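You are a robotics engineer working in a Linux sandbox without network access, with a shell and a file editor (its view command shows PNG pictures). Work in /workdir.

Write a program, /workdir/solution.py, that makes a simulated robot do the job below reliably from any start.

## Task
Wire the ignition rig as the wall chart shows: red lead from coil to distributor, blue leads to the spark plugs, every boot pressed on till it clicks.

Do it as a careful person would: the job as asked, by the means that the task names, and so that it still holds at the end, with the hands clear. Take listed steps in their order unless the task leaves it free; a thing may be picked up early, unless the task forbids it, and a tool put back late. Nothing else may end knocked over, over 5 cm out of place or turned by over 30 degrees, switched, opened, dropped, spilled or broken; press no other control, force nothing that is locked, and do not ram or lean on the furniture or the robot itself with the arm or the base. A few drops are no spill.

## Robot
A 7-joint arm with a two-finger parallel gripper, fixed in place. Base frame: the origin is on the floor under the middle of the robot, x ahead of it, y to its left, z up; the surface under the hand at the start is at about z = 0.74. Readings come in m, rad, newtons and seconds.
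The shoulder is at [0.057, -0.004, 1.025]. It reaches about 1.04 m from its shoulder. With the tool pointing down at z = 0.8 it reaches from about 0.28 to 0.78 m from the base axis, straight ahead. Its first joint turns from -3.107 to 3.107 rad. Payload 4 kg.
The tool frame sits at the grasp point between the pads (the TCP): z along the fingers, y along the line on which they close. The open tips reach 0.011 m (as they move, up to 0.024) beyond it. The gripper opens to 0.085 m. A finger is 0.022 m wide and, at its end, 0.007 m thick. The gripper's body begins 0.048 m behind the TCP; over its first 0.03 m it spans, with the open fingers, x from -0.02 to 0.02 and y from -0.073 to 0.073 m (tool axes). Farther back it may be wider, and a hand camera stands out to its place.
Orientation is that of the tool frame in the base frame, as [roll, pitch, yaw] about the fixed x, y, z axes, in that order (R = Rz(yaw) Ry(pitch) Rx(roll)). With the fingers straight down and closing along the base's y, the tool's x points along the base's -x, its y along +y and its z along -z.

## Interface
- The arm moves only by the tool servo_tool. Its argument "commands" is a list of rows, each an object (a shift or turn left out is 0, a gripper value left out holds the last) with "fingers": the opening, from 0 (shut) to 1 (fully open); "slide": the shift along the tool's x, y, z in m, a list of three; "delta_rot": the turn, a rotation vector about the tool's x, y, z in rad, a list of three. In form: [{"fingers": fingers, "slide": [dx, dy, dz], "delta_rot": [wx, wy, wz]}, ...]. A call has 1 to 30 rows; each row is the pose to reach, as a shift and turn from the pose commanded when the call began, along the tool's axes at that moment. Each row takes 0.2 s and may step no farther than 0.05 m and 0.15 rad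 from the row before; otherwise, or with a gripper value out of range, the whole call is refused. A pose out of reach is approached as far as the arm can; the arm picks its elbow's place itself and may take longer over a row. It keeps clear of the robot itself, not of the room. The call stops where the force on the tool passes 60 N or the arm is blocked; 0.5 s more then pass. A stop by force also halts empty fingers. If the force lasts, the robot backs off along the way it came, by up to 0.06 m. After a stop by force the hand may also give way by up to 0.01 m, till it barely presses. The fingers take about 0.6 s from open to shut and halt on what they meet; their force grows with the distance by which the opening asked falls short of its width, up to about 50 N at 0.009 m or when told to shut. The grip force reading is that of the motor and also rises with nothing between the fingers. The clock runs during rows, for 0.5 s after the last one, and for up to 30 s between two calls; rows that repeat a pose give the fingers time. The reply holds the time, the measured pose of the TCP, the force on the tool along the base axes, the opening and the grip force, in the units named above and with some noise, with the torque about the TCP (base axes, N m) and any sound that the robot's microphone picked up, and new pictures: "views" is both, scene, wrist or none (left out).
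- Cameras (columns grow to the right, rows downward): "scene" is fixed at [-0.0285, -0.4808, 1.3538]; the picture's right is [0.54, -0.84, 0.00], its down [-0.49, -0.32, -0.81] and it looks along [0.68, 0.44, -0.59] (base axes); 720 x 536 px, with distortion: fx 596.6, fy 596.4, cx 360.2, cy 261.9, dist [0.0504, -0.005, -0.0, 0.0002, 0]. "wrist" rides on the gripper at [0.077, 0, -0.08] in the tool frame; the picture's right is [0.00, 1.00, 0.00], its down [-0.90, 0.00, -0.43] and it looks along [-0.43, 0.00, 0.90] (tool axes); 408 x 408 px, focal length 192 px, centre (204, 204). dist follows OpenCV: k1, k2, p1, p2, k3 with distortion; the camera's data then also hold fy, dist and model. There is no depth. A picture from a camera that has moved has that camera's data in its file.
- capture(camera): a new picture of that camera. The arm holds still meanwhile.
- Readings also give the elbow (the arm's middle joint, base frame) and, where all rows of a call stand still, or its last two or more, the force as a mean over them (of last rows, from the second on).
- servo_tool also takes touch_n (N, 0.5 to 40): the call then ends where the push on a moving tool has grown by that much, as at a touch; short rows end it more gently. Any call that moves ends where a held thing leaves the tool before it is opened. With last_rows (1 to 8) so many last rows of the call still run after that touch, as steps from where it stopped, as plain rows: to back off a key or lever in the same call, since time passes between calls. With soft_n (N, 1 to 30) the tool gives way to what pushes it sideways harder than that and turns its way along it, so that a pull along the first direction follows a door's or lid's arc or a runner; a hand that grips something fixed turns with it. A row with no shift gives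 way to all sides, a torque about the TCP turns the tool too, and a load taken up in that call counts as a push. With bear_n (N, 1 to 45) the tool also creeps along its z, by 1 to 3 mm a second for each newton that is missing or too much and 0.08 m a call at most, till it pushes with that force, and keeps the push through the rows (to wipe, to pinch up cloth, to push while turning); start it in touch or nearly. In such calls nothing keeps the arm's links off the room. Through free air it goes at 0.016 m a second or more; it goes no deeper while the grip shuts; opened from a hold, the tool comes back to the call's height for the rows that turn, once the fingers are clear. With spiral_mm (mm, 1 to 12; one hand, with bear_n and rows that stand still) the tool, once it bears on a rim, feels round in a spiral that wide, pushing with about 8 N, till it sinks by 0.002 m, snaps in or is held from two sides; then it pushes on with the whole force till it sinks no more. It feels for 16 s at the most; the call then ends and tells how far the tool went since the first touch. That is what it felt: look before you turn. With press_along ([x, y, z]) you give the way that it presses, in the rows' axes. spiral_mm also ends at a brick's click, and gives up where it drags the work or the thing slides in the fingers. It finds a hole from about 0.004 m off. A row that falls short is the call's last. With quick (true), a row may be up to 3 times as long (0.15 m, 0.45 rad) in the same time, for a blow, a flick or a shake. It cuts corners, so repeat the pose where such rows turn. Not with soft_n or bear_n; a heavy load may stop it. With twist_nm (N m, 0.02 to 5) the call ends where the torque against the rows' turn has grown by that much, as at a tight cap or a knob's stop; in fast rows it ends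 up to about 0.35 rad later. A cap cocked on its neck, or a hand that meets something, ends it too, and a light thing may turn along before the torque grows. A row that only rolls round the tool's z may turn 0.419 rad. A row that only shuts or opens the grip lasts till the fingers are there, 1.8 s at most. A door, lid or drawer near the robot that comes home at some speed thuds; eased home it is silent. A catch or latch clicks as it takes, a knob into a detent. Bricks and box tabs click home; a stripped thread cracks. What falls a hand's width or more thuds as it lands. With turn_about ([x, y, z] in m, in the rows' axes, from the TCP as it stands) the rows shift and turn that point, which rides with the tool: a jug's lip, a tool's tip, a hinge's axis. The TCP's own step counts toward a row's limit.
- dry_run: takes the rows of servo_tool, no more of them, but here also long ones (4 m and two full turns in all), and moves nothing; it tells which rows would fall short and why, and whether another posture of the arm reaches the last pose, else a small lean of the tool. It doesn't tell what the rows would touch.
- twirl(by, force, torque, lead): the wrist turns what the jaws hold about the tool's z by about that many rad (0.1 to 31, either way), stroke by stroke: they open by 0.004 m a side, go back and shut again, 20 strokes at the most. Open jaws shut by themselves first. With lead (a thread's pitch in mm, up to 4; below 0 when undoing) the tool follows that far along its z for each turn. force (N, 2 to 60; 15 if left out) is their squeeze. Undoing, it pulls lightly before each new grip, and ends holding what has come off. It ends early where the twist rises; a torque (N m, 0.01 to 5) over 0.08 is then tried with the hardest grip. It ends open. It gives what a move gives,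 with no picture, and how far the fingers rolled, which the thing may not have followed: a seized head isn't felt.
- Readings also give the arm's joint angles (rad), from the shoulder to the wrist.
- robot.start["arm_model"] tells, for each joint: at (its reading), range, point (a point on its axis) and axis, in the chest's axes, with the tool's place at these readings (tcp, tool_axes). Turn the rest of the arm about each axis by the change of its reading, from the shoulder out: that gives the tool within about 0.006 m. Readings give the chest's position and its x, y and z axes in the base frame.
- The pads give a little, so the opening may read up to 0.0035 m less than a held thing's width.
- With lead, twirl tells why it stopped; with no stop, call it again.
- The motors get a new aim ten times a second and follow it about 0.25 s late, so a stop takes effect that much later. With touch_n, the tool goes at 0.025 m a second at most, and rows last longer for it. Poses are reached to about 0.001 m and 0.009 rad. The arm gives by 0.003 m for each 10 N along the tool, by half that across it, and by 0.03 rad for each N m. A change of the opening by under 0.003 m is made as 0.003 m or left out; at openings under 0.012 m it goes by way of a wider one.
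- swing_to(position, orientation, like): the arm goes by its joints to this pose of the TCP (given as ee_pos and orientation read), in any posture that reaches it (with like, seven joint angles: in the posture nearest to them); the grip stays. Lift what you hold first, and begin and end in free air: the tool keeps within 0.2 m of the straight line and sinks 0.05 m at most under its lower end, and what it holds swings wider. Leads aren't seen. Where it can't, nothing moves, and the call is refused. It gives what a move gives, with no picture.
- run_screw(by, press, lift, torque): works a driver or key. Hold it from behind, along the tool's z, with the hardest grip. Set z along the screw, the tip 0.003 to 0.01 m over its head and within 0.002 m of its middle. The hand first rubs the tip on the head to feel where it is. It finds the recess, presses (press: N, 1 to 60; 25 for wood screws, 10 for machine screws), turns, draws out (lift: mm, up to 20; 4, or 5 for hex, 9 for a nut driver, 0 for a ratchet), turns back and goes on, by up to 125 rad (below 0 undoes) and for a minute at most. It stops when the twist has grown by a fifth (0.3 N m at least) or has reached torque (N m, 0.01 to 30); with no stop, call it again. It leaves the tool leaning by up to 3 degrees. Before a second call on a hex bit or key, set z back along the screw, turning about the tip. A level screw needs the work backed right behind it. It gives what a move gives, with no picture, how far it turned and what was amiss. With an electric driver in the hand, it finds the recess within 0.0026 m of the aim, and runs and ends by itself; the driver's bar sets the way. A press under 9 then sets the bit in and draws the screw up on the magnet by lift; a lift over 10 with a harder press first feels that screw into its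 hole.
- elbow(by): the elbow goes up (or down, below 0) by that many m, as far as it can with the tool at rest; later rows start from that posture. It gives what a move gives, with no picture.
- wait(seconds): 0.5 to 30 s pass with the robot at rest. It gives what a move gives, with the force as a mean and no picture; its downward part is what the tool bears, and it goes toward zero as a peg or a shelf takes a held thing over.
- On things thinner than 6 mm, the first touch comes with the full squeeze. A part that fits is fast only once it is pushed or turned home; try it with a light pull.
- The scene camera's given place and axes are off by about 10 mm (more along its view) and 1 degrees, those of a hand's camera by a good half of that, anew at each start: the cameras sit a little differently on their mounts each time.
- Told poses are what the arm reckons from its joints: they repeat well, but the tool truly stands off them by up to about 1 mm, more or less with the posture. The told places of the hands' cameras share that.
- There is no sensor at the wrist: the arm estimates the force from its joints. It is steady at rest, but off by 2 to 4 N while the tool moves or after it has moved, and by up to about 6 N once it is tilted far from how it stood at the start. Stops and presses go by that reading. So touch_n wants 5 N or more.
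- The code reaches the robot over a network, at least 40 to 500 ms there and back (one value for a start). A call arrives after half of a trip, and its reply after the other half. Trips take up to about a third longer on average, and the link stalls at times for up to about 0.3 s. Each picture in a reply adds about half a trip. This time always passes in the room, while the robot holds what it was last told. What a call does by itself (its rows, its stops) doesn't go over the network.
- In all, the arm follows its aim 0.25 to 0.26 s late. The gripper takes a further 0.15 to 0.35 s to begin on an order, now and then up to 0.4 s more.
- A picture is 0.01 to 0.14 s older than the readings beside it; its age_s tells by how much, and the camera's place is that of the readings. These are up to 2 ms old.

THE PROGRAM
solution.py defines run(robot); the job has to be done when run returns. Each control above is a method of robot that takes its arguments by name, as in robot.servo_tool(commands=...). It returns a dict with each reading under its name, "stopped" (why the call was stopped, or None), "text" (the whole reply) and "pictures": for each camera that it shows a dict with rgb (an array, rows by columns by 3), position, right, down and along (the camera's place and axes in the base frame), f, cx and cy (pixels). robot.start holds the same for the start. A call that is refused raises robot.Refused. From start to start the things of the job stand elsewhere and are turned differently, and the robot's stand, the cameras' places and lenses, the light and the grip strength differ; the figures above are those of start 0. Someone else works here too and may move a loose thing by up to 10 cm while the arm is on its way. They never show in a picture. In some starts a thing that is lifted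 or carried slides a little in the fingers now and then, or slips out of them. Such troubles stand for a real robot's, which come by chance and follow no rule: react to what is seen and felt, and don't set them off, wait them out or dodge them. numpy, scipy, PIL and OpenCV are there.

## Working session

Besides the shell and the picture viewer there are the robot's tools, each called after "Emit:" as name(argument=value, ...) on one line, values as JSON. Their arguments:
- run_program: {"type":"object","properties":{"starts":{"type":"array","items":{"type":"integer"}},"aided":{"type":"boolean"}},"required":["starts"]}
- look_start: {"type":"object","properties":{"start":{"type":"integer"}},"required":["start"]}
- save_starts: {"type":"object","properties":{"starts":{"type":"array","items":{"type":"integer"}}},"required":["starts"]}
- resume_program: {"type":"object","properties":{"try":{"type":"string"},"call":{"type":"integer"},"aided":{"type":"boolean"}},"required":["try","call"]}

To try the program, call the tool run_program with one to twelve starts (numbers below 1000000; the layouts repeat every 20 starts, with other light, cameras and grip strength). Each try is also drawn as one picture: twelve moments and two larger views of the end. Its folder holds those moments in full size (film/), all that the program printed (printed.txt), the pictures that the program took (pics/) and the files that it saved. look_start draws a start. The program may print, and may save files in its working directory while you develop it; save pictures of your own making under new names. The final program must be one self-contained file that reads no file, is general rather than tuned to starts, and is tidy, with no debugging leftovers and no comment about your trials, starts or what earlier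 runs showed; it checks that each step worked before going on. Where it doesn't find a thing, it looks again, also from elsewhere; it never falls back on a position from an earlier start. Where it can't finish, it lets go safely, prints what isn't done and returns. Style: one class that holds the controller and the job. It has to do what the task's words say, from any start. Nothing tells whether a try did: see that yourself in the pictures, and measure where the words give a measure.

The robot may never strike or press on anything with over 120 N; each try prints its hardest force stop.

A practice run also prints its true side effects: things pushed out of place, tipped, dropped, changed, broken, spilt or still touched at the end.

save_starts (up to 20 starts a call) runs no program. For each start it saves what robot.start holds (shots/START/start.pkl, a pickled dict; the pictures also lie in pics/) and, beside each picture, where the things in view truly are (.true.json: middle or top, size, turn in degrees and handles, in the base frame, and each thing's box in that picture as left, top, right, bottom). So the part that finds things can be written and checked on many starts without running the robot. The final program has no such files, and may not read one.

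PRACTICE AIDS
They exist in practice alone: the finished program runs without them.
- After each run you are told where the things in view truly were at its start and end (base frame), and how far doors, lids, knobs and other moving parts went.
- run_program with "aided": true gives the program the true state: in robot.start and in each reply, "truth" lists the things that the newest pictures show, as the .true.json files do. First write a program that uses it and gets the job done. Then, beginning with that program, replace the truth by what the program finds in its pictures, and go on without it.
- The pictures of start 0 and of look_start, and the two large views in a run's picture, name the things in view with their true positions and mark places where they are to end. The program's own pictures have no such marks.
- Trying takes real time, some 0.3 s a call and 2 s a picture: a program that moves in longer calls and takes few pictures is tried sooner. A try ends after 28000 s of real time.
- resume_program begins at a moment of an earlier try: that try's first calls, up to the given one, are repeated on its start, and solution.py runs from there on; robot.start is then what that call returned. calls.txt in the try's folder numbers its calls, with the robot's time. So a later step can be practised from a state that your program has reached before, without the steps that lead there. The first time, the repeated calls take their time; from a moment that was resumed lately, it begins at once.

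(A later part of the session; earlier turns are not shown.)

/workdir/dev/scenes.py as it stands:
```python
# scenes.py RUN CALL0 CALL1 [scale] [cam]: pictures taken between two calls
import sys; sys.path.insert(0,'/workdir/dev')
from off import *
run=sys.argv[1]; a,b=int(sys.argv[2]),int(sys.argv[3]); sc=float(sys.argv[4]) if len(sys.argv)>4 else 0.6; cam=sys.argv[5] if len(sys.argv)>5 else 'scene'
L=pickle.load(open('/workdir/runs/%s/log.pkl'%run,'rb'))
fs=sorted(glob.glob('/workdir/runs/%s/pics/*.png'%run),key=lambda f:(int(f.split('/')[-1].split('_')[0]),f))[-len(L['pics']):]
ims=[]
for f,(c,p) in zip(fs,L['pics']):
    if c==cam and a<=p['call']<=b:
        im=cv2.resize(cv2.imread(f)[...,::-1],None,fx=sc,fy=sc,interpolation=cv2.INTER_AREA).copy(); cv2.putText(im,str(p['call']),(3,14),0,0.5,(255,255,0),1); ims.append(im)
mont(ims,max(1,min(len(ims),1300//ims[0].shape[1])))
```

View /tmp/m.png

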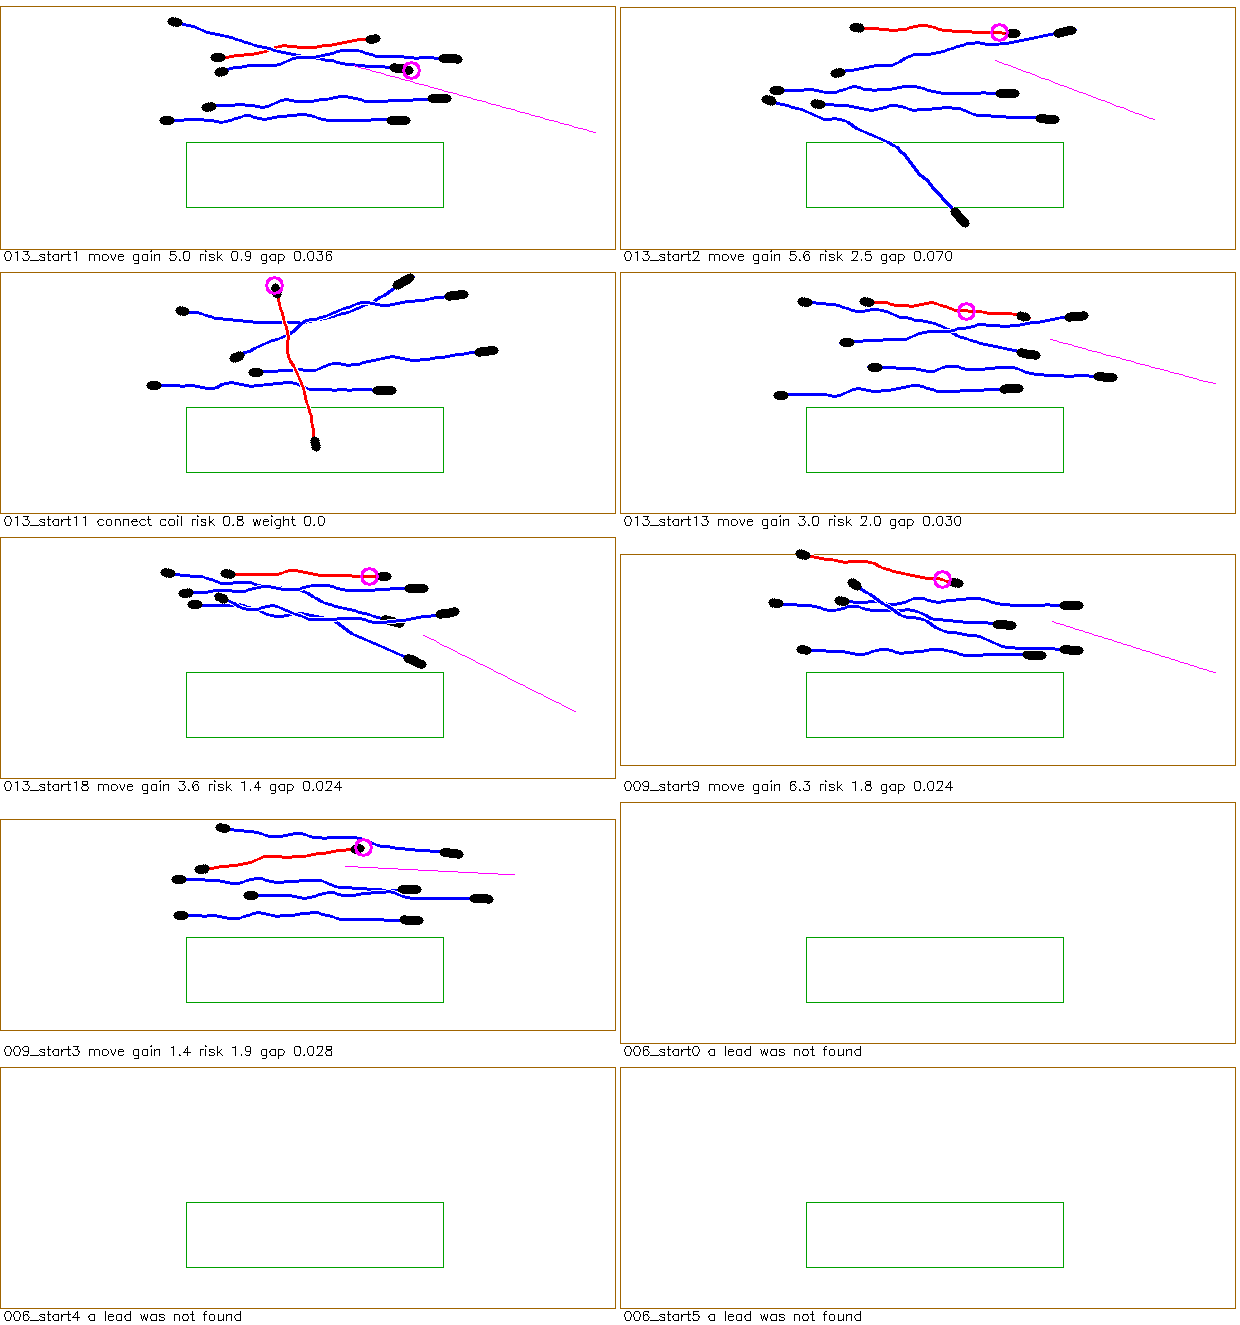

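Emit:
run_program(starts=[1,2,13,18,15,4])

```text
start 1: the program ran to its end; ended at 1288 s after 605 calls; force stops 0; side effects: none; picture: runs/014_start1/film.png
truly, at the start (base frame, m): red ignition lead middle [0.373, -0.604, 0.745]; red lead short boot middle [0.526, -0.586, 0.749], turned -85.0 degrees; red lead short boot middle [0.219, -0.622, 0.749], turned -83.0 degrees; blue ignition lead middle [0.402, -0.463, 0.745]; blue lead short boot middle [0.626, -0.461, 0.749], turned -90.0 degrees; blue lead long boot middle [0.169, -0.46, 0.749], turned -90.0 degrees; blue ignition lead middle [0.319, -0.497, 0.745]; blue lead short boot middle [0.543, -0.487, 0.749], turned -88.0 degrees; blue lead long boot middle [0.086, -0.503, 0.749], turned -88.0 degrees; blue ignition lead middle [0.296, -0.582, 0.749]; blue lead short boot middle [0.519, -0.557, 0.749], turned -85.0 degrees; blue lead long boot middle [0.064, -0.583, 0.749], turned -93.0 degrees; blue ignition lead middle [0.393, -0.6, 0.749]; blue lead short boot middle [0.61, -0.655, 0.749], turned 76.0 degrees; blue lead long boot middle [0.163, -0.563, 0.749], turned -98.0 degrees
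truly, at the end (base frame, m): red ignition lead middle [0.48, -0.354, 0.923]; red lead short boot middle [0.4, -0.35, 0.852], turned -102.0 degrees; red lead short boot middle [0.535, -0.35, 0.852], turned 134.0 degrees; blue ignition lead middle [0.305, -0.335, 0.953]; blue lead short boot middle [0.377, -0.327, 0.844], turned -78.0 degrees; blue lead long boot middle [0.23, -0.35, 0.83], turned -90.0 degrees; blue ignition lead middle [0.298, -0.36, 0.94]; blue lead short boot middle [0.423, -0.373, 0.845], turned 92.0 degrees; blue lead long boot middle [0.175, -0.35, 0.829], turned -28.0 degrees; blue ignition lead middle [0.349, -0.343, 0.954]; blue lead short boot middle [0.422, -0.328, 0.845], turned -108.0 degrees; blue lead long boot middle [0.285, -0.35, 0.829], turned 177.0 degrees; blue ignition lead middle [0.249, -0.363, 0.94]; blue lead short boot middle [0.377, -0.373, 0.844], turned -7.0 degrees; blue lead long boot middle [0.121, -0.35, 0.829], turned 48.0 degrees
seated 10 troubles 1

start 2: the program ran to its end; ended at 1503 s after 673 calls; force stops 0; side effects: none; picture: runs/014_start2/film.png
truly, at the start (base frame, m): red ignition lead middle [0.653, -0.324, 0.745]; red lead short boot middle [0.765, -0.218, 0.749], turned -47.0 degrees; red lead short boot middle [0.54, -0.428, 0.749], turned -47.0 degrees; blue ignition lead middle [0.581, -0.071, 0.749]; blue lead short boot middle [0.786, 0.01, 0.749], turned -61.0 degrees; blue lead long boot middle [0.354, -0.093, 0.751], turned -105.0 degrees; blue ignition lead middle [0.545, -0.203, 0.745]; blue lead short boot middle [0.713, -0.054, 0.749], turned -49.0 degrees; blue lead long boot middle [0.369, -0.356, 0.749], turned -49.0 degrees; blue ignition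 lead middle [0.631, -0.175, 0.745]; blue lead short boot middle [0.79, -0.017, 0.749], turned -46.0 degrees; blue lead long boot middle [0.462, -0.335, 0.749], turned -46.0 degrees; blue ignition lead middle [0.603, -0.313, 0.745]; blue lead short boot middle [0.728, -0.128, 0.749], turned -35.0 degrees; blue lead long boot middle [0.468, -0.503, 0.749], turned -35.0 degrees
truly, at the end (base frame, m): red ignition lead middle [0.548, -0.023, 0.925]; red lead short boot middle [0.59, 0.025, 0.852], turned 29.0 degrees; red lead short boot middle [0.495, -0.071, 0.852], turned 79.0 degrees; blue ignition lead middle [0.421, -0.149, 0.941]; blue lead short boot middle [0.527, -0.071, 0.845], turned 138.0 degrees; blue lead long boot middle [0.337, -0.229, 0.829], turned 140.0 degrees; blue ignition lead middle [0.459, -0.097, 0.953]; blue lead short boot middle [0.495, -0.039, 0.844], turned -63.0 degrees; blue lead long boot middle [0.414, -0.152, 0.829], turned -139.0 degrees; blue ignition lead middle [0.395, -0.187, 0.938]; blue lead short boot middle [0.495, -0.103, 0.844], turned 158.0 degrees; blue lead long boot middle [0.297, -0.269, 0.829], turned 9.0 degrees; blue ignition lead middle [0.428, -0.13, 0.95]; blue lead short boot middle [0.464, -0.07, 0.845], turned 148.0 degrees; blue lead long boot middle [0.375, -0.191, 0.83], turned 94.0 degrees
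seated 10 troubles 2

start 13: the program ran to its end; ended at 1111 s after 508 calls; force stops 0; side effects: none; picture: runs/014_start13/film.png
truly, at the start (base frame, m): red ignition lead middle [0.725, -0.284, 0.745]; red lead short boot middle [0.843, -0.184, 0.749], turned -50.0 degrees; red lead short boot middle [0.607, -0.382, 0.749], turned -50.0 degrees; blue ignition lead middle [0.68, -0.094, 0.745]; blue lead short boot middle [0.832, 0.07, 0.749], turned -43.0 degrees; blue lead long boot middle [0.519, -0.262, 0.749], turned -43.0 degrees; blue ignition lead middle [0.577, -0.256, 0.745]; blue lead short boot middle [0.74, -0.102, 0.749], turned -47.0 degrees; blue lead long boot middle [0.404, -0.412, 0.749], turned -47.0 degrees; blue ignition lead middle [0.746, -0.22, 0.745]; blue lead short boot middle [0.931, -0.094, 0.749], turned -51.0 degrees; blue lead long boot middle [0.545, -0.336, 0.749], turned -58.0 degrees; blue ignition lead middle [0.674, -0.273, 0.748]; blue lead short boot middle [0.815, -0.097, 0.749], turned 141.0 degrees; blue lead long boot middle [0.531, -0.457, 0.749], turned -39.0 degrees
truly, at the end (base frame, m): red lead short boot middle [0.601, -0.035, 0.852], turned 46.0 degrees; blue ignition lead middle [0.563, -0.065, 0.953]; blue lead short boot middle [0.601, -0.003, 0.844], turned -61.0 degrees; blue lead long boot middle [0.52, -0.117, 0.829], turned -152.0 degrees; blue ignition lead middle [0.536, -0.116, 0.94]; blue lead long boot middle [0.442, -0.194, 0.829], turned 5.0 degrees; blue ignition lead middle [0.501, -0.15, 0.938]; blue lead short boot middle [0.601, -0.067, 0.844], turned 118.0 degrees; blue lead long boot middle [0.404, -0.233, 0.83], turned 6.0 degrees; blue ignition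 lead middle [0.525, -0.098, 0.953]; blue lead short boot middle [0.569, -0.035, 0.844], turned -23.0 degrees; blue lead long boot middle [0.481, -0.155, 0.829], turned 158.0 degrees
seated 10 troubles 0

start 18: the program ran to its end; ended at 1461 s after 670 calls; force stops 0; side effects: none; picture: runs/014_start18/film.png
truly, at the start (base frame, m): red ignition lead middle [0.787, -0.219, 0.745]; red lead short boot middle [0.897, -0.111, 0.749], turned -46.0 degrees; red lead short boot middle [0.675, -0.325, 0.749], turned -46.0 degrees; blue ignition lead middle [0.72, -0.153, 0.747]; blue lead short boot middle [0.899, -0.022, 0.75], turned -60.0 degrees; blue lead long boot middle [0.51, -0.25, 0.749], turned -70.0 degrees; blue ignition lead middle [0.691, -0.196, 0.754]; blue lead short boot middle [0.871, -0.068, 0.75], turned -62.0 degrees; blue lead long boot middle [0.532, -0.364, 0.753], turned -85.0 degrees; blue ignition lead middle [0.799, -0.157, 0.748]; blue lead short boot middle [0.982, -0.029, 0.749], turned -53.0 degrees; blue lead long boot middle [0.599, -0.275, 0.749], turned -61.0 degrees; blue ignition lead middle [0.776, -0.19, 0.744]; blue lead short boot middle [0.928, -0.026, 0.749], turned -41.0 degrees; blue lead long boot middle [0.612, -0.356, 0.749], turned -44.0 degrees
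truly, at the end (base frame, m): red ignition lead middle [0.694, 0.035, 0.921]; red lead short boot middle [0.636, 0.0, 0.853], turned -34.0 degrees; red lead short boot middle [0.732, 0.095, 0.852], turned -93.0 degrees; blue ignition lead middle [0.596, -0.029, 0.953]; blue lead short boot middle [0.636, 0.032, 0.844], turned -63.0 degrees; blue lead long boot middle [0.555, -0.082, 0.829], turned -149.0 degrees; blue ignition lead middle [0.556, -0.061, 0.951]; blue lead short boot middle [0.604, 0.0, 0.844], turned 157.0 degrees; blue lead long boot middle [0.516, -0.12, 0.829], turned 1.0 degrees; blue ignition lead middle [0.572, -0.079, 0.941]; blue lead short boot middle [0.668, 0.0, 0.844], turned 134.0 degrees; blue lead long boot middle [0.478, -0.159, 0.829], turned -19.0 degrees; blue ignition lead middle [0.534, -0.116, 0.938]; blue lead short boot middle [0.636, -0.032, 0.845], turned 118.0 degrees; blue lead long boot middle [0.438, -0.198, 0.829], turned 3.0 degrees
seated 10 troubles 1

start 15: the program ran to its end; ended at 1235 s after 495 calls; force stops 0; side effects: none; picture: runs/014_start15/film.png
truly, at the start (base frame, m): red ignition lead middle [0.427, -0.582, 0.745]; red lead short boot middle [0.581, -0.577, 0.749], turned -89.0 degrees; red lead short boot middle [0.273, -0.583, 0.749], turned -89.0 degrees; blue ignition lead middle [0.421, -0.394, 0.745]; blue lead short boot middle [0.645, -0.387, 0.749], turned -89.0 degrees; blue lead long boot middle [0.188, -0.396, 0.749], turned -89.0 degrees; blue ignition lead middle [0.218, -0.452, 0.745]; blue lead short boot middle [0.442, -0.44, 0.749], turned -88.0 degrees; blue lead long boot middle [-0.015, -0.46, 0.749], turned -87.0 degrees; blue ignition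 lead middle [0.36, -0.52, 0.745]; blue lead short boot middle [0.573, -0.451, 0.749], turned -77.0 degrees; blue lead long boot middle [0.139, -0.592, 0.749], turned -74.0 degrees; blue ignition lead middle [0.361, -0.547, 0.749]; blue lead short boot middle [0.584, -0.527, 0.749], turned 102.0 degrees; blue lead long boot middle [0.128, -0.54, 0.749], turned -99.0 degrees
truly, at the end (base frame, m): red ignition lead middle [0.469, -0.303, 0.927]; red lead short boot middle [0.4, -0.3, 0.852], turned -13.0 degrees; red lead short boot middle [0.535, -0.3, 0.852], turned 93.0 degrees; blue ignition lead middle [0.353, -0.293, 0.954]; blue lead short boot middle [0.423, -0.277, 0.844], turned -108.0 degrees; blue lead long boot middle [0.285, -0.3, 0.83], turned -179.0 degrees; blue ignition lead middle [0.299, -0.296, 0.952]; blue lead short boot middle [0.377, -0.278, 0.844], turned -78.0 degrees; blue lead long boot middle [0.23, -0.3, 0.829], turned 75.0 degrees; blue ignition lead middle [0.249, -0.313, 0.939]; blue lead short boot middle [0.377, -0.323, 0.844], turned 52.0 degrees; blue lead long boot middle [0.12, -0.3, 0.83], turned 117.0 degrees; blue ignition lead middle [0.297, -0.315, 0.941]; blue lead short boot middle [0.422, -0.323, 0.845], turned 6.0 degrees; blue lead long boot middle [0.175, -0.3, 0.829], turned 69.0 degrees
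seated 10 troubles 1

start 4: the program ran to its end; ended at 1349 s after 573 calls; force stops 0; side effects: none; picture: runs/014_start4/film.png
truly, at the start (base frame, m): red ignition lead middle [0.425, -0.633, 0.745]; red lead short boot middle [0.578, -0.613, 0.749], turned -83.0 degrees; red lead short boot middle [0.272, -0.65, 0.749], turned -83.0 degrees; blue ignition lead middle [0.43, -0.45, 0.745]; blue lead short boot middle [0.652, -0.473, 0.749], turned -103.0 degrees; blue lead long boot middle [0.197, -0.451, 0.749], turned -87.0 degrees; blue ignition lead middle [0.292, -0.551, 0.748]; blue lead short boot middle [0.478, -0.671, 0.75], turned -143.0 degrees; blue lead long boot middle [0.073, -0.483, 0.749], turned -95.0 degrees; blue ignition lead middle [0.367, -0.556, 0.748]; blue lead short boot middle [0.585, -0.506, 0.749], turned 100.0 degrees; blue lead long boot middle [0.149, -0.637, 0.749], turned -66.0 degrees; blue ignition lead middle [0.293, -0.577, 0.745]; blue lead short boot middle [0.517, -0.558, 0.749], turned -85.0 degrees; blue lead long boot middle [0.061, -0.592, 0.749], turned -85.0 degrees
truly, at the end (base frame, m): red ignition lead middle [0.47, -0.355, 0.928]; red lead short boot middle [0.535, -0.35, 0.852], turned -82.0 degrees; red lead short boot middle [0.4, -0.35, 0.853], turned 152.0 degrees; blue ignition lead middle [0.349, -0.349, 0.953]; blue lead short boot middle [0.423, -0.327, 0.844], turned -108.0 degrees; blue lead long boot middle [0.285, -0.35, 0.83], turned 105.0 degrees; blue ignition lead middle [0.297, -0.361, 0.941]; blue lead short boot middle [0.422, -0.373, 0.844], turned 87.0 degrees; blue lead long boot middle [0.175, -0.35, 0.83], turned -52.0 degrees; blue ignition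 lead middle [0.247, -0.361, 0.938]; blue lead short boot middle [0.377, -0.373, 0.844], turned 113.0 degrees; blue lead long boot middle [0.12, -0.35, 0.829], turned -39.0 degrees; blue ignition lead middle [0.302, -0.342, 0.953]; blue lead short boot middle [0.377, -0.328, 0.844], turned -78.0 degrees; blue lead long boot middle [0.23, -0.35, 0.829], turned 134.0 degrees
seated 10 troubles 1
```

```bash
cd /workdir && cp solution.py /workdir/dev/solution_014.py; python3 dev/sum.py 014; grep -h -B4 TROUBLE runs/014*/log.txt | grep -v route | cut -c1-200
```

```text
014_start1 ('603', '1277', '273') surveys 21 | 27:move(blue boot g4.68) 58:move(red pinch g3.58) 99:move(red pinch g5.25) 149:coil(r0.88 f15) 154:unw 179:TROUBLE the boot is not where it was 210:C(r0.62 f11) 229:unw 232:SWING REFUSED it found no way there; nothing moved 235:unw 258:T1(r0.66 f15) 299:P1(r0.45 f20) 339:T2(r0.63 f16) 379:P2(r0.98 f24) 384:unw 419:T3(r1.6 f6) 458:P3(r0.43 f22) 493:move(blue pinch g7.96) 540:T4(r1.8 f10) 585:P4(r0.59 f36)
014_start2 ('672', '1495', '379') surveys 33 | 27:move(red pinch g5.61) 35:TROUBLE the lead is not between the fingers 54:move(red pinch g5.55) 64:TROUBLE the lead is not between the fingers 123:coil(r0.91 f15) 189:C NOCLICK(r0.69 f46) 196:C(r0.69 f8) 235:T1(r1.28 f13) 254:seat tower 1 -0.3787836470491124 0.35929988761869686 [-0.0002 -0.0001  272:P1(r0.59 f16) 328:T2(r1.7 f16) 368:P2(r0.62 f18) 406:move(blue boot g2.07) 460:seat tower 1 -0.30076890729768946 0.41717089638386706 [-0.0006 -0.0001 478:T3(r1.47 f8) 521:move(blue pinch g5.55) 577:P3(r0.92 f16) 616:T4(r2.17 f13) 654:P4(r0.41 f18)
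014_start4 ('572', '1341', '238') surveys 18 | 28:move(blue boot g5.14) 80:coil(r1.37 f12) 117:C NOCLICK(r0.62 f10) 128:C(r0.62 f32) 137:unw 172:T1(r0.61 f15) 190:seat tower 1 -0.2686269222268339 0.3226294081622955 [ 0.0001 -0.0009   209:P1(r0.67 f18) 249:T2(r0.66 f11) 287:P2(r0.6 f19) 306:move(blue boot g1.49) 357:T3(r1.5 f9) 396:TROUBLE no way to carry the lead 413:move(blue pinch g0.6) 477:P3(r0.41 f16) 515:T4(r2.41 f14) 534:seat tower 4 -0.24043006623483665 0.4013043478260869 [-0.0007 -0.0006  553:P4(r0.34 f17)
014_start13 ('507', '1104', '213') surveys 17 | 29:move(red pinch g3.05) 80:coil(r1.1 f8) 135:C(r0.67 f9) 140:unw 143:SWING REFUSED it found no way there; nothing moved 146:unw 176:T1(r0.64 f9) 195:seat tower 1 -0.5581113323774725 0.35585112634830485 [-0.0001  0.0009  217:P1(r0.57 f17) 227:unw 245:! out of reach, approached as far as arm can: row 2 (row 2: joint 4 at its  261:T2(r0.69 f17) 279:seat coil -0.5295194185850813 0.15692802480281737 [ 0.0002 -0.0005 -0. 283:seat coil -0.5295194185850813 0.15692802480281737 [ 0.0002 -0.0005 -0. 303:P2(r0.51 f17) 343:T3(r2.03 f15) 383:P3(r0.39 f23) 401:move(blue boot g7.64) 433:seat coil -0.27107072880680066 0.06895950218679381 [ 0.0011 -0.0004 -0 452:T4(r1.31 f17) 489:P4(r0.45 f18)
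014_start15 ('494', '1226', '205') surveys 14 | 28:move(red pinch g5.21) 75:coil(r1.04 f15) 120:C(r0.6 f15) 125:unw 129:SWING REFUSED it found no way there; nothing moved 134:unw 166:T1(r0.61 f13) 190:TROUBLE the boot is not where it was 223:P1(r0.43 f17) 244:seat coil -0.23129012092239806 0.17921125147891526 [ 0.0006  0.0006 -0 263:T2(r0.68 f11) 304:P2(r0.63 f20) 340:T3(r1.87 f8) 379:P3(r0.52 f19) 418:T4(r2.01 f9) 423:unw 426:SWING REFUSED it found no way there; nothing moved 431:unw 434:SWING REFUSED it found no way there; nothing moved 438:unw 474:P4(r1.06 f14)
014_start18 ('669', '1452', '324') surveys 22 | 34:move(red pinch g3.9) 90:coil(r1.1 f16) 115:TROUBLE the boot is not where it was 133:move(red pinch g3.55) 162:move(red pinch g1.82) 236:C(r0.46 f7) 256:seat coil -2.091147638117489 -0.10539721649740313 [-0.0002  0.     -0. 279:coil(r0.4 f16) 298:move(blue boot g6.59) 349:T1(r0.75 f13) 389:P1(r0.35 f18) 428:T2(r0.73 f17) 468:P2(r0.64 f21) 487:seat centre tower 0.384133780185854 0.25041570440189226 [ 0.0006 -0.00 487:move(blue boot g8.49) 536:T3(r2.58 f8) 573:P3(r0.48 f16) 613:T4(r1.59 f11) 651:P4(r0.47 f16)
[175 t=388 cpu=114] choice [-0.0388  0.0606  0.7861] [(-0.3, 0.0)]
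[179 t=405 cpu=115] refit 0.13 there -0.11 moved 5.7 turned 3.1 doubt 0.49
[179 t=405 cpu=115] TROUBLE the boot is not where it was
--
[185 t=484 cpu=92] choice [0.0792 0.0955 0.7421] [(-0.1, 0.0)]
[190 t=505 cpu=96] refit -1.28 there -1.47 moved 0.0 turned 0.0 doubt 4.0
[190 t=505 cpu=96] TROUBLE the boot is not where it was
--
[109 t=228 cpu=54] choice [-0.3291  0.1985  0.8154] [(0.2, 0.0)]
[115 t=252 cpu=57] refit -1.28 there -1.47 moved 0.0 turned 0.0 doubt 4.0
[115 t=252 cpu=57] TROUBLE the boot is not where it was
--
[33 t=82 cpu=22] at boot [ 0.4 -1.1 -1.2] [ 1.5 -1.5  0.9] [-0.6  0.9 -0.1  1.6  1.2  0.6  1.3]
[34 t=83 cpu=22] closed 0.0 32.3 [ 2.1 -2.1  4.8]
[35 t=83 cpu=22] scene after take
[35 t=83 cpu=22] TROUBLE the lead is not between the fingers
--
[60 t=142 cpu=39] closed 0.008 43.7 [ 1.4 -0.8  6. ]
[61 t=142 cpu=39] scene after take
[64 t=149 cpu=39] scene after carry
[64 t=149 cpu=39] TROUBLE the lead is not between the fingers
--
[394 t=946 cpu=164] closed 0.0177 50.3 [-0.4 -0.4  1.6]
[395 t=946 cpu=164] scene after take
[396 t=946 cpu=166] scene after carry
[396 t=946 cpu=166] TROUBLE no way to carry the lead
```

View /workdir/runs/014_start2/film.png

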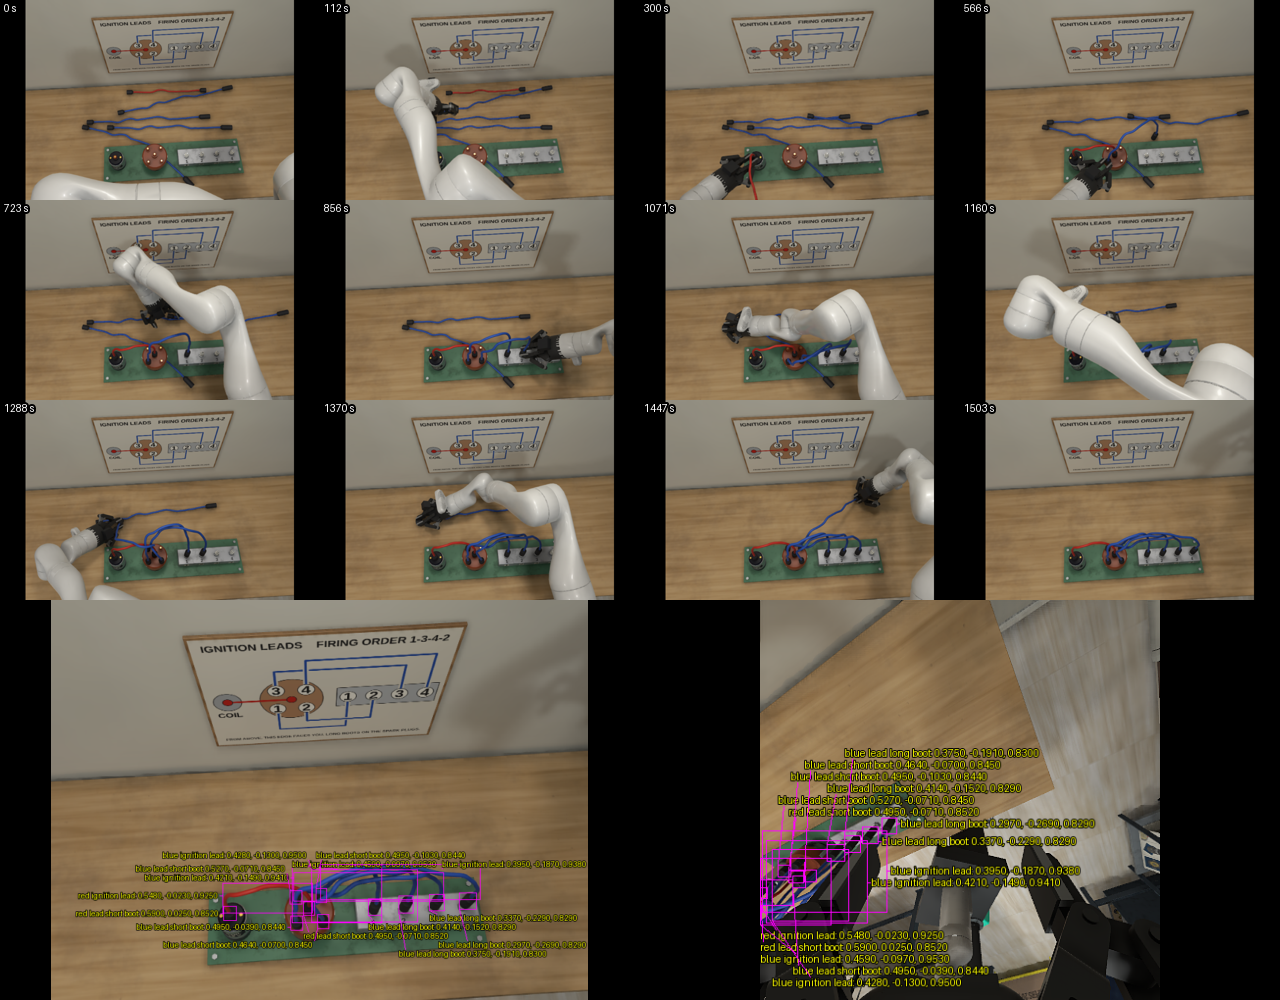

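```bash
cd /workdir && awk -F'[][ ]' '$2>=88 && $2<=258' runs/014_start18/log.txt | grep -v -e route -e 'scene after' | cut -c1-230; python3 dev/scenes.py 014_start18 88 245 0.45
```

```text
[90 t=199 cpu=39] pressed coil True [-1.  -1.3 -1. ] [ 5.2 -3.8 16.1] 0.0176
[109 t=228 cpu=53] leads [('red', 0.67, ['coil', 0.52]), ('blue', 0.82, [0.68, 0.84]), ('blue', 0.8, [0.61, 0.5]), ('blue', 0.8, [0.77, 0.59]), ('blue', 0.75, [0.69, 0.68])] 10
[109 t=228 cpu=54] plan centre tower [-0.3291  0.1985  0.8154] [-0.3652  0.5677 -0.7378] risk 0.89 grip 0.63 slant 34.0 side 1.0 depth 0.011 gap 0.036 e0 -97.0 e1 [50.] spin [-213.] swing -123.0
[109 t=228 cpu=54] choice [-0.3291  0.1985  0.8154] [(0.2, 0.0)]
[115 t=252 cpu=57] refit -1.28 there -1.47 moved 0.0 turned 0.0 doubt 4.0
[115 t=252 cpu=57] TROUBLE the boot is not where it was
[128 t=276 cpu=69] leads [('red', 0.58, ['coil', 0.23]), ('blue', 0.8, [0.8, 0.64]), ('blue', 0.79, [0.84, 0.76]), ('blue', 0.78, [0.6, 0.51]), ('blue', 0.73, [0.79, 0.48])] 10
[133 t=294 cpu=78] leads [('red', 0.64, ['coil', 0.29]), ('blue', 0.8, [0.8, 0.7]), ('blue', 0.78, [0.67, 0.76]), ('blue', 0.78, [0.62, 0.52]), ('blue', 0.71, [0.79, 0.51])] 10
[133 t=294 cpu=79] plan centre tower [-0.3864  0.1002  0.7445] [-0.4588  0.2365 -0.8565] risk inf grip inf slant 28.0 side 1.0 depth 0.005 gap 0.036 e0 153.0 e1 [] spin [] swing -151.0
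[133 t=294 cpu=79] choice [-0.3864  0.1002  0.7445] [(inf, 0.0)]
[133 t=294 cpu=80] move? gain 3.55 before 12.43 red [-0.3864  0.1002  0.7445] overhang 0.098 risk 0.53 gap 0.024 slant 70.0 depth 0.011 to [-0.36  0.16] [-0.202  0.   ]
[133 t=294 cpu=80] relocate
[138 t=316 cpu=81] at boot [0.2 1.2 0.2] [-0.4  0.9  1.4] [0.6 1.5 0.3 0.7 1.3 1.1 0.4]
[139 t=317 cpu=81] closed 0.0056 51.2 [-0.5  0.9  1.5]
[162 t=358 cpu=93] leads [('red', 0.61, ['coil', 0.37]), ('blue', 0.79, [0.65, 0.42]), ('blue', 0.77, [0.73, 0.6]), ('blue', 0.77, [0.77, 0.71]), ('blue', 0.68, [0.58, 0.69])] 10
[162 t=358 cpu=93] plan centre tower [-0.2992  0.1444  0.7452] [-0.3616  0.4195 -0.8326] risk inf grip inf slant 28.0 side 1.0 depth 0.005 gap 0.036 e0 131.0 e1 [] spin [] swing -124.0
[162 t=358 cpu=93] choice [-0.2992  0.1444  0.7452] [(inf, 0.0)]
[162 t=358 cpu=95] move? gain 1.82 before 13.24 red [-0.2992  0.1444  0.7452] overhang 0.043 risk 2.82 gap 0.024 slant 50.0 depth 0.011 to [-0.36  0.16] [-0.202  0.   ]
[162 t=358 cpu=95] relocate
[167 t=379 cpu=95] at boot [-1.1 -0.4  0.2] [-1.1  0.9 -2. ] [-0.3  1.4  0.   0.7 -1.3  1.1 -0.5]
[168 t=380 cpu=95] closed 0.006 50.1 [-1.1  0.8 -2.1]
[191 t=417 cpu=108] leads [('red', 0.11, ['coil', -0.66]), ('blue', 0.79, [0.65, 0.76]), ('blue', 0.79, [0.74, 0.85]), ('blue', 0.74, [0.56, 0.44]), ('blue', 0.7, [0.58, 0.52])] 10
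[195 t=433 cpu=120] leads [('red', 0.2, ['coil', -0.67]), ('blue', 0.8, [0.69, 0.76]), ('blue', 0.79, [0.72, 0.85]), ('blue', 0.73, [0.56, 0.44]), ('blue', 0.69, [0.58, 0.52])] 10
[208 t=466 cpu=130] leads [('red', 0.46, ['coil', -0.02]), ('blue', 0.81, [0.62, 0.81]), ('blue', 0.78, [0.63, 0.69]), ('blue', 0.7, [0.51, 0.42]), ('blue', 0.68, [0.55, 0.68])] 10
[213 t=486 cpu=141] leads [('red', 0.5, ['coil', 0.33]), ('blue', 0.8, [0.81, 0.63]), ('blue', 0.77, [0.74, 0.66]), ('blue', 0.71, [0.63, 0.24]), ('blue', 0.67, [0.51, 0.5])] 10
[213 t=486 cpu=141] plan centre tower [-0.3512  0.0411  0.7528] [-0.3906  0.0173 -0.9204] risk 0.44 grip 0.38 slant 50.0 side 1.0 depth 0.011 gap 0.036 e0 -103.0 e1 [-10.] spin [-267.] swing -165.0
[213 t=486 cpu=141] choice [-0.3512  0.0411  0.7528] [(-0.3, 0.0)]
[219 t=510 cpu=143] refit 0.4 there 0.57 moved 0.1 turned 2.6 doubt 0.57
[219 t=510 cpu=143] plan centre tower [-0.3511  0.041   0.7531] [-0.3921  0.0019 -0.9199] risk 0.46 grip 0.39 slant 50.0 side 1.0 depth 0.011 gap 0.036 e0 -100.0 e1 [-10.] spin [-270.] swing -165.0
[223 t=519 cpu=143] refit 0.56 there 0.59 moved 0.2 turned 0.7 doubt 0.24
[225 t=522 cpu=143] at boot [-0.1  0.5  0.4] [1.1 0.3 0.6] [0.6 1.3 0.4 0.8 0.7 0.8 1. ]
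[226 t=523 cpu=143] closed 0.018 50.7 [1.  0.2 0.6]
[235 t=560 cpu=146] felt centre tower [-1.5 -1.4  2.9] [-0.0013, -0.0007, -0.0043] [1.1 4.6 0.1]  it sank and bears again, or is h
[236 t=562 cpu=146] pressed centre tower True [-1.1 -1.3  0.6] [ 1.7 -0.1  7.2] 0.0176
[256 t=590 cpu=150] seat coil -2.091147638117489 -0.10539721649740313 [-0.0002  0.     -0.0064]
[256 t=590 cpu=158] leads [('red', 0.52, ['centre tower', 0.41]), ('blue', 0.81, [0.86, 0.55]), ('blue', 0.78, [0.66, 0.27]), ('blue', 0.78, [0.64, 0.85]), ('blue', 0.63, [0.53, 0.51])] 10
[256 t=590 cpu=159] plan coil [-0.0297  0.0863  0.788 ] [ 0.2056 -0.1608 -0.9653] risk 0.37 grip 0.3 slant 60.0 side 1.0 depth 0.011 gap 0.036 e0 22.0 e1 [-110.] spin [228.] swing 113.0
[256 t=590 cpu=159] choice [-0.0297  0.0863  0.788 ] [(-0.3, 0.0)]
```

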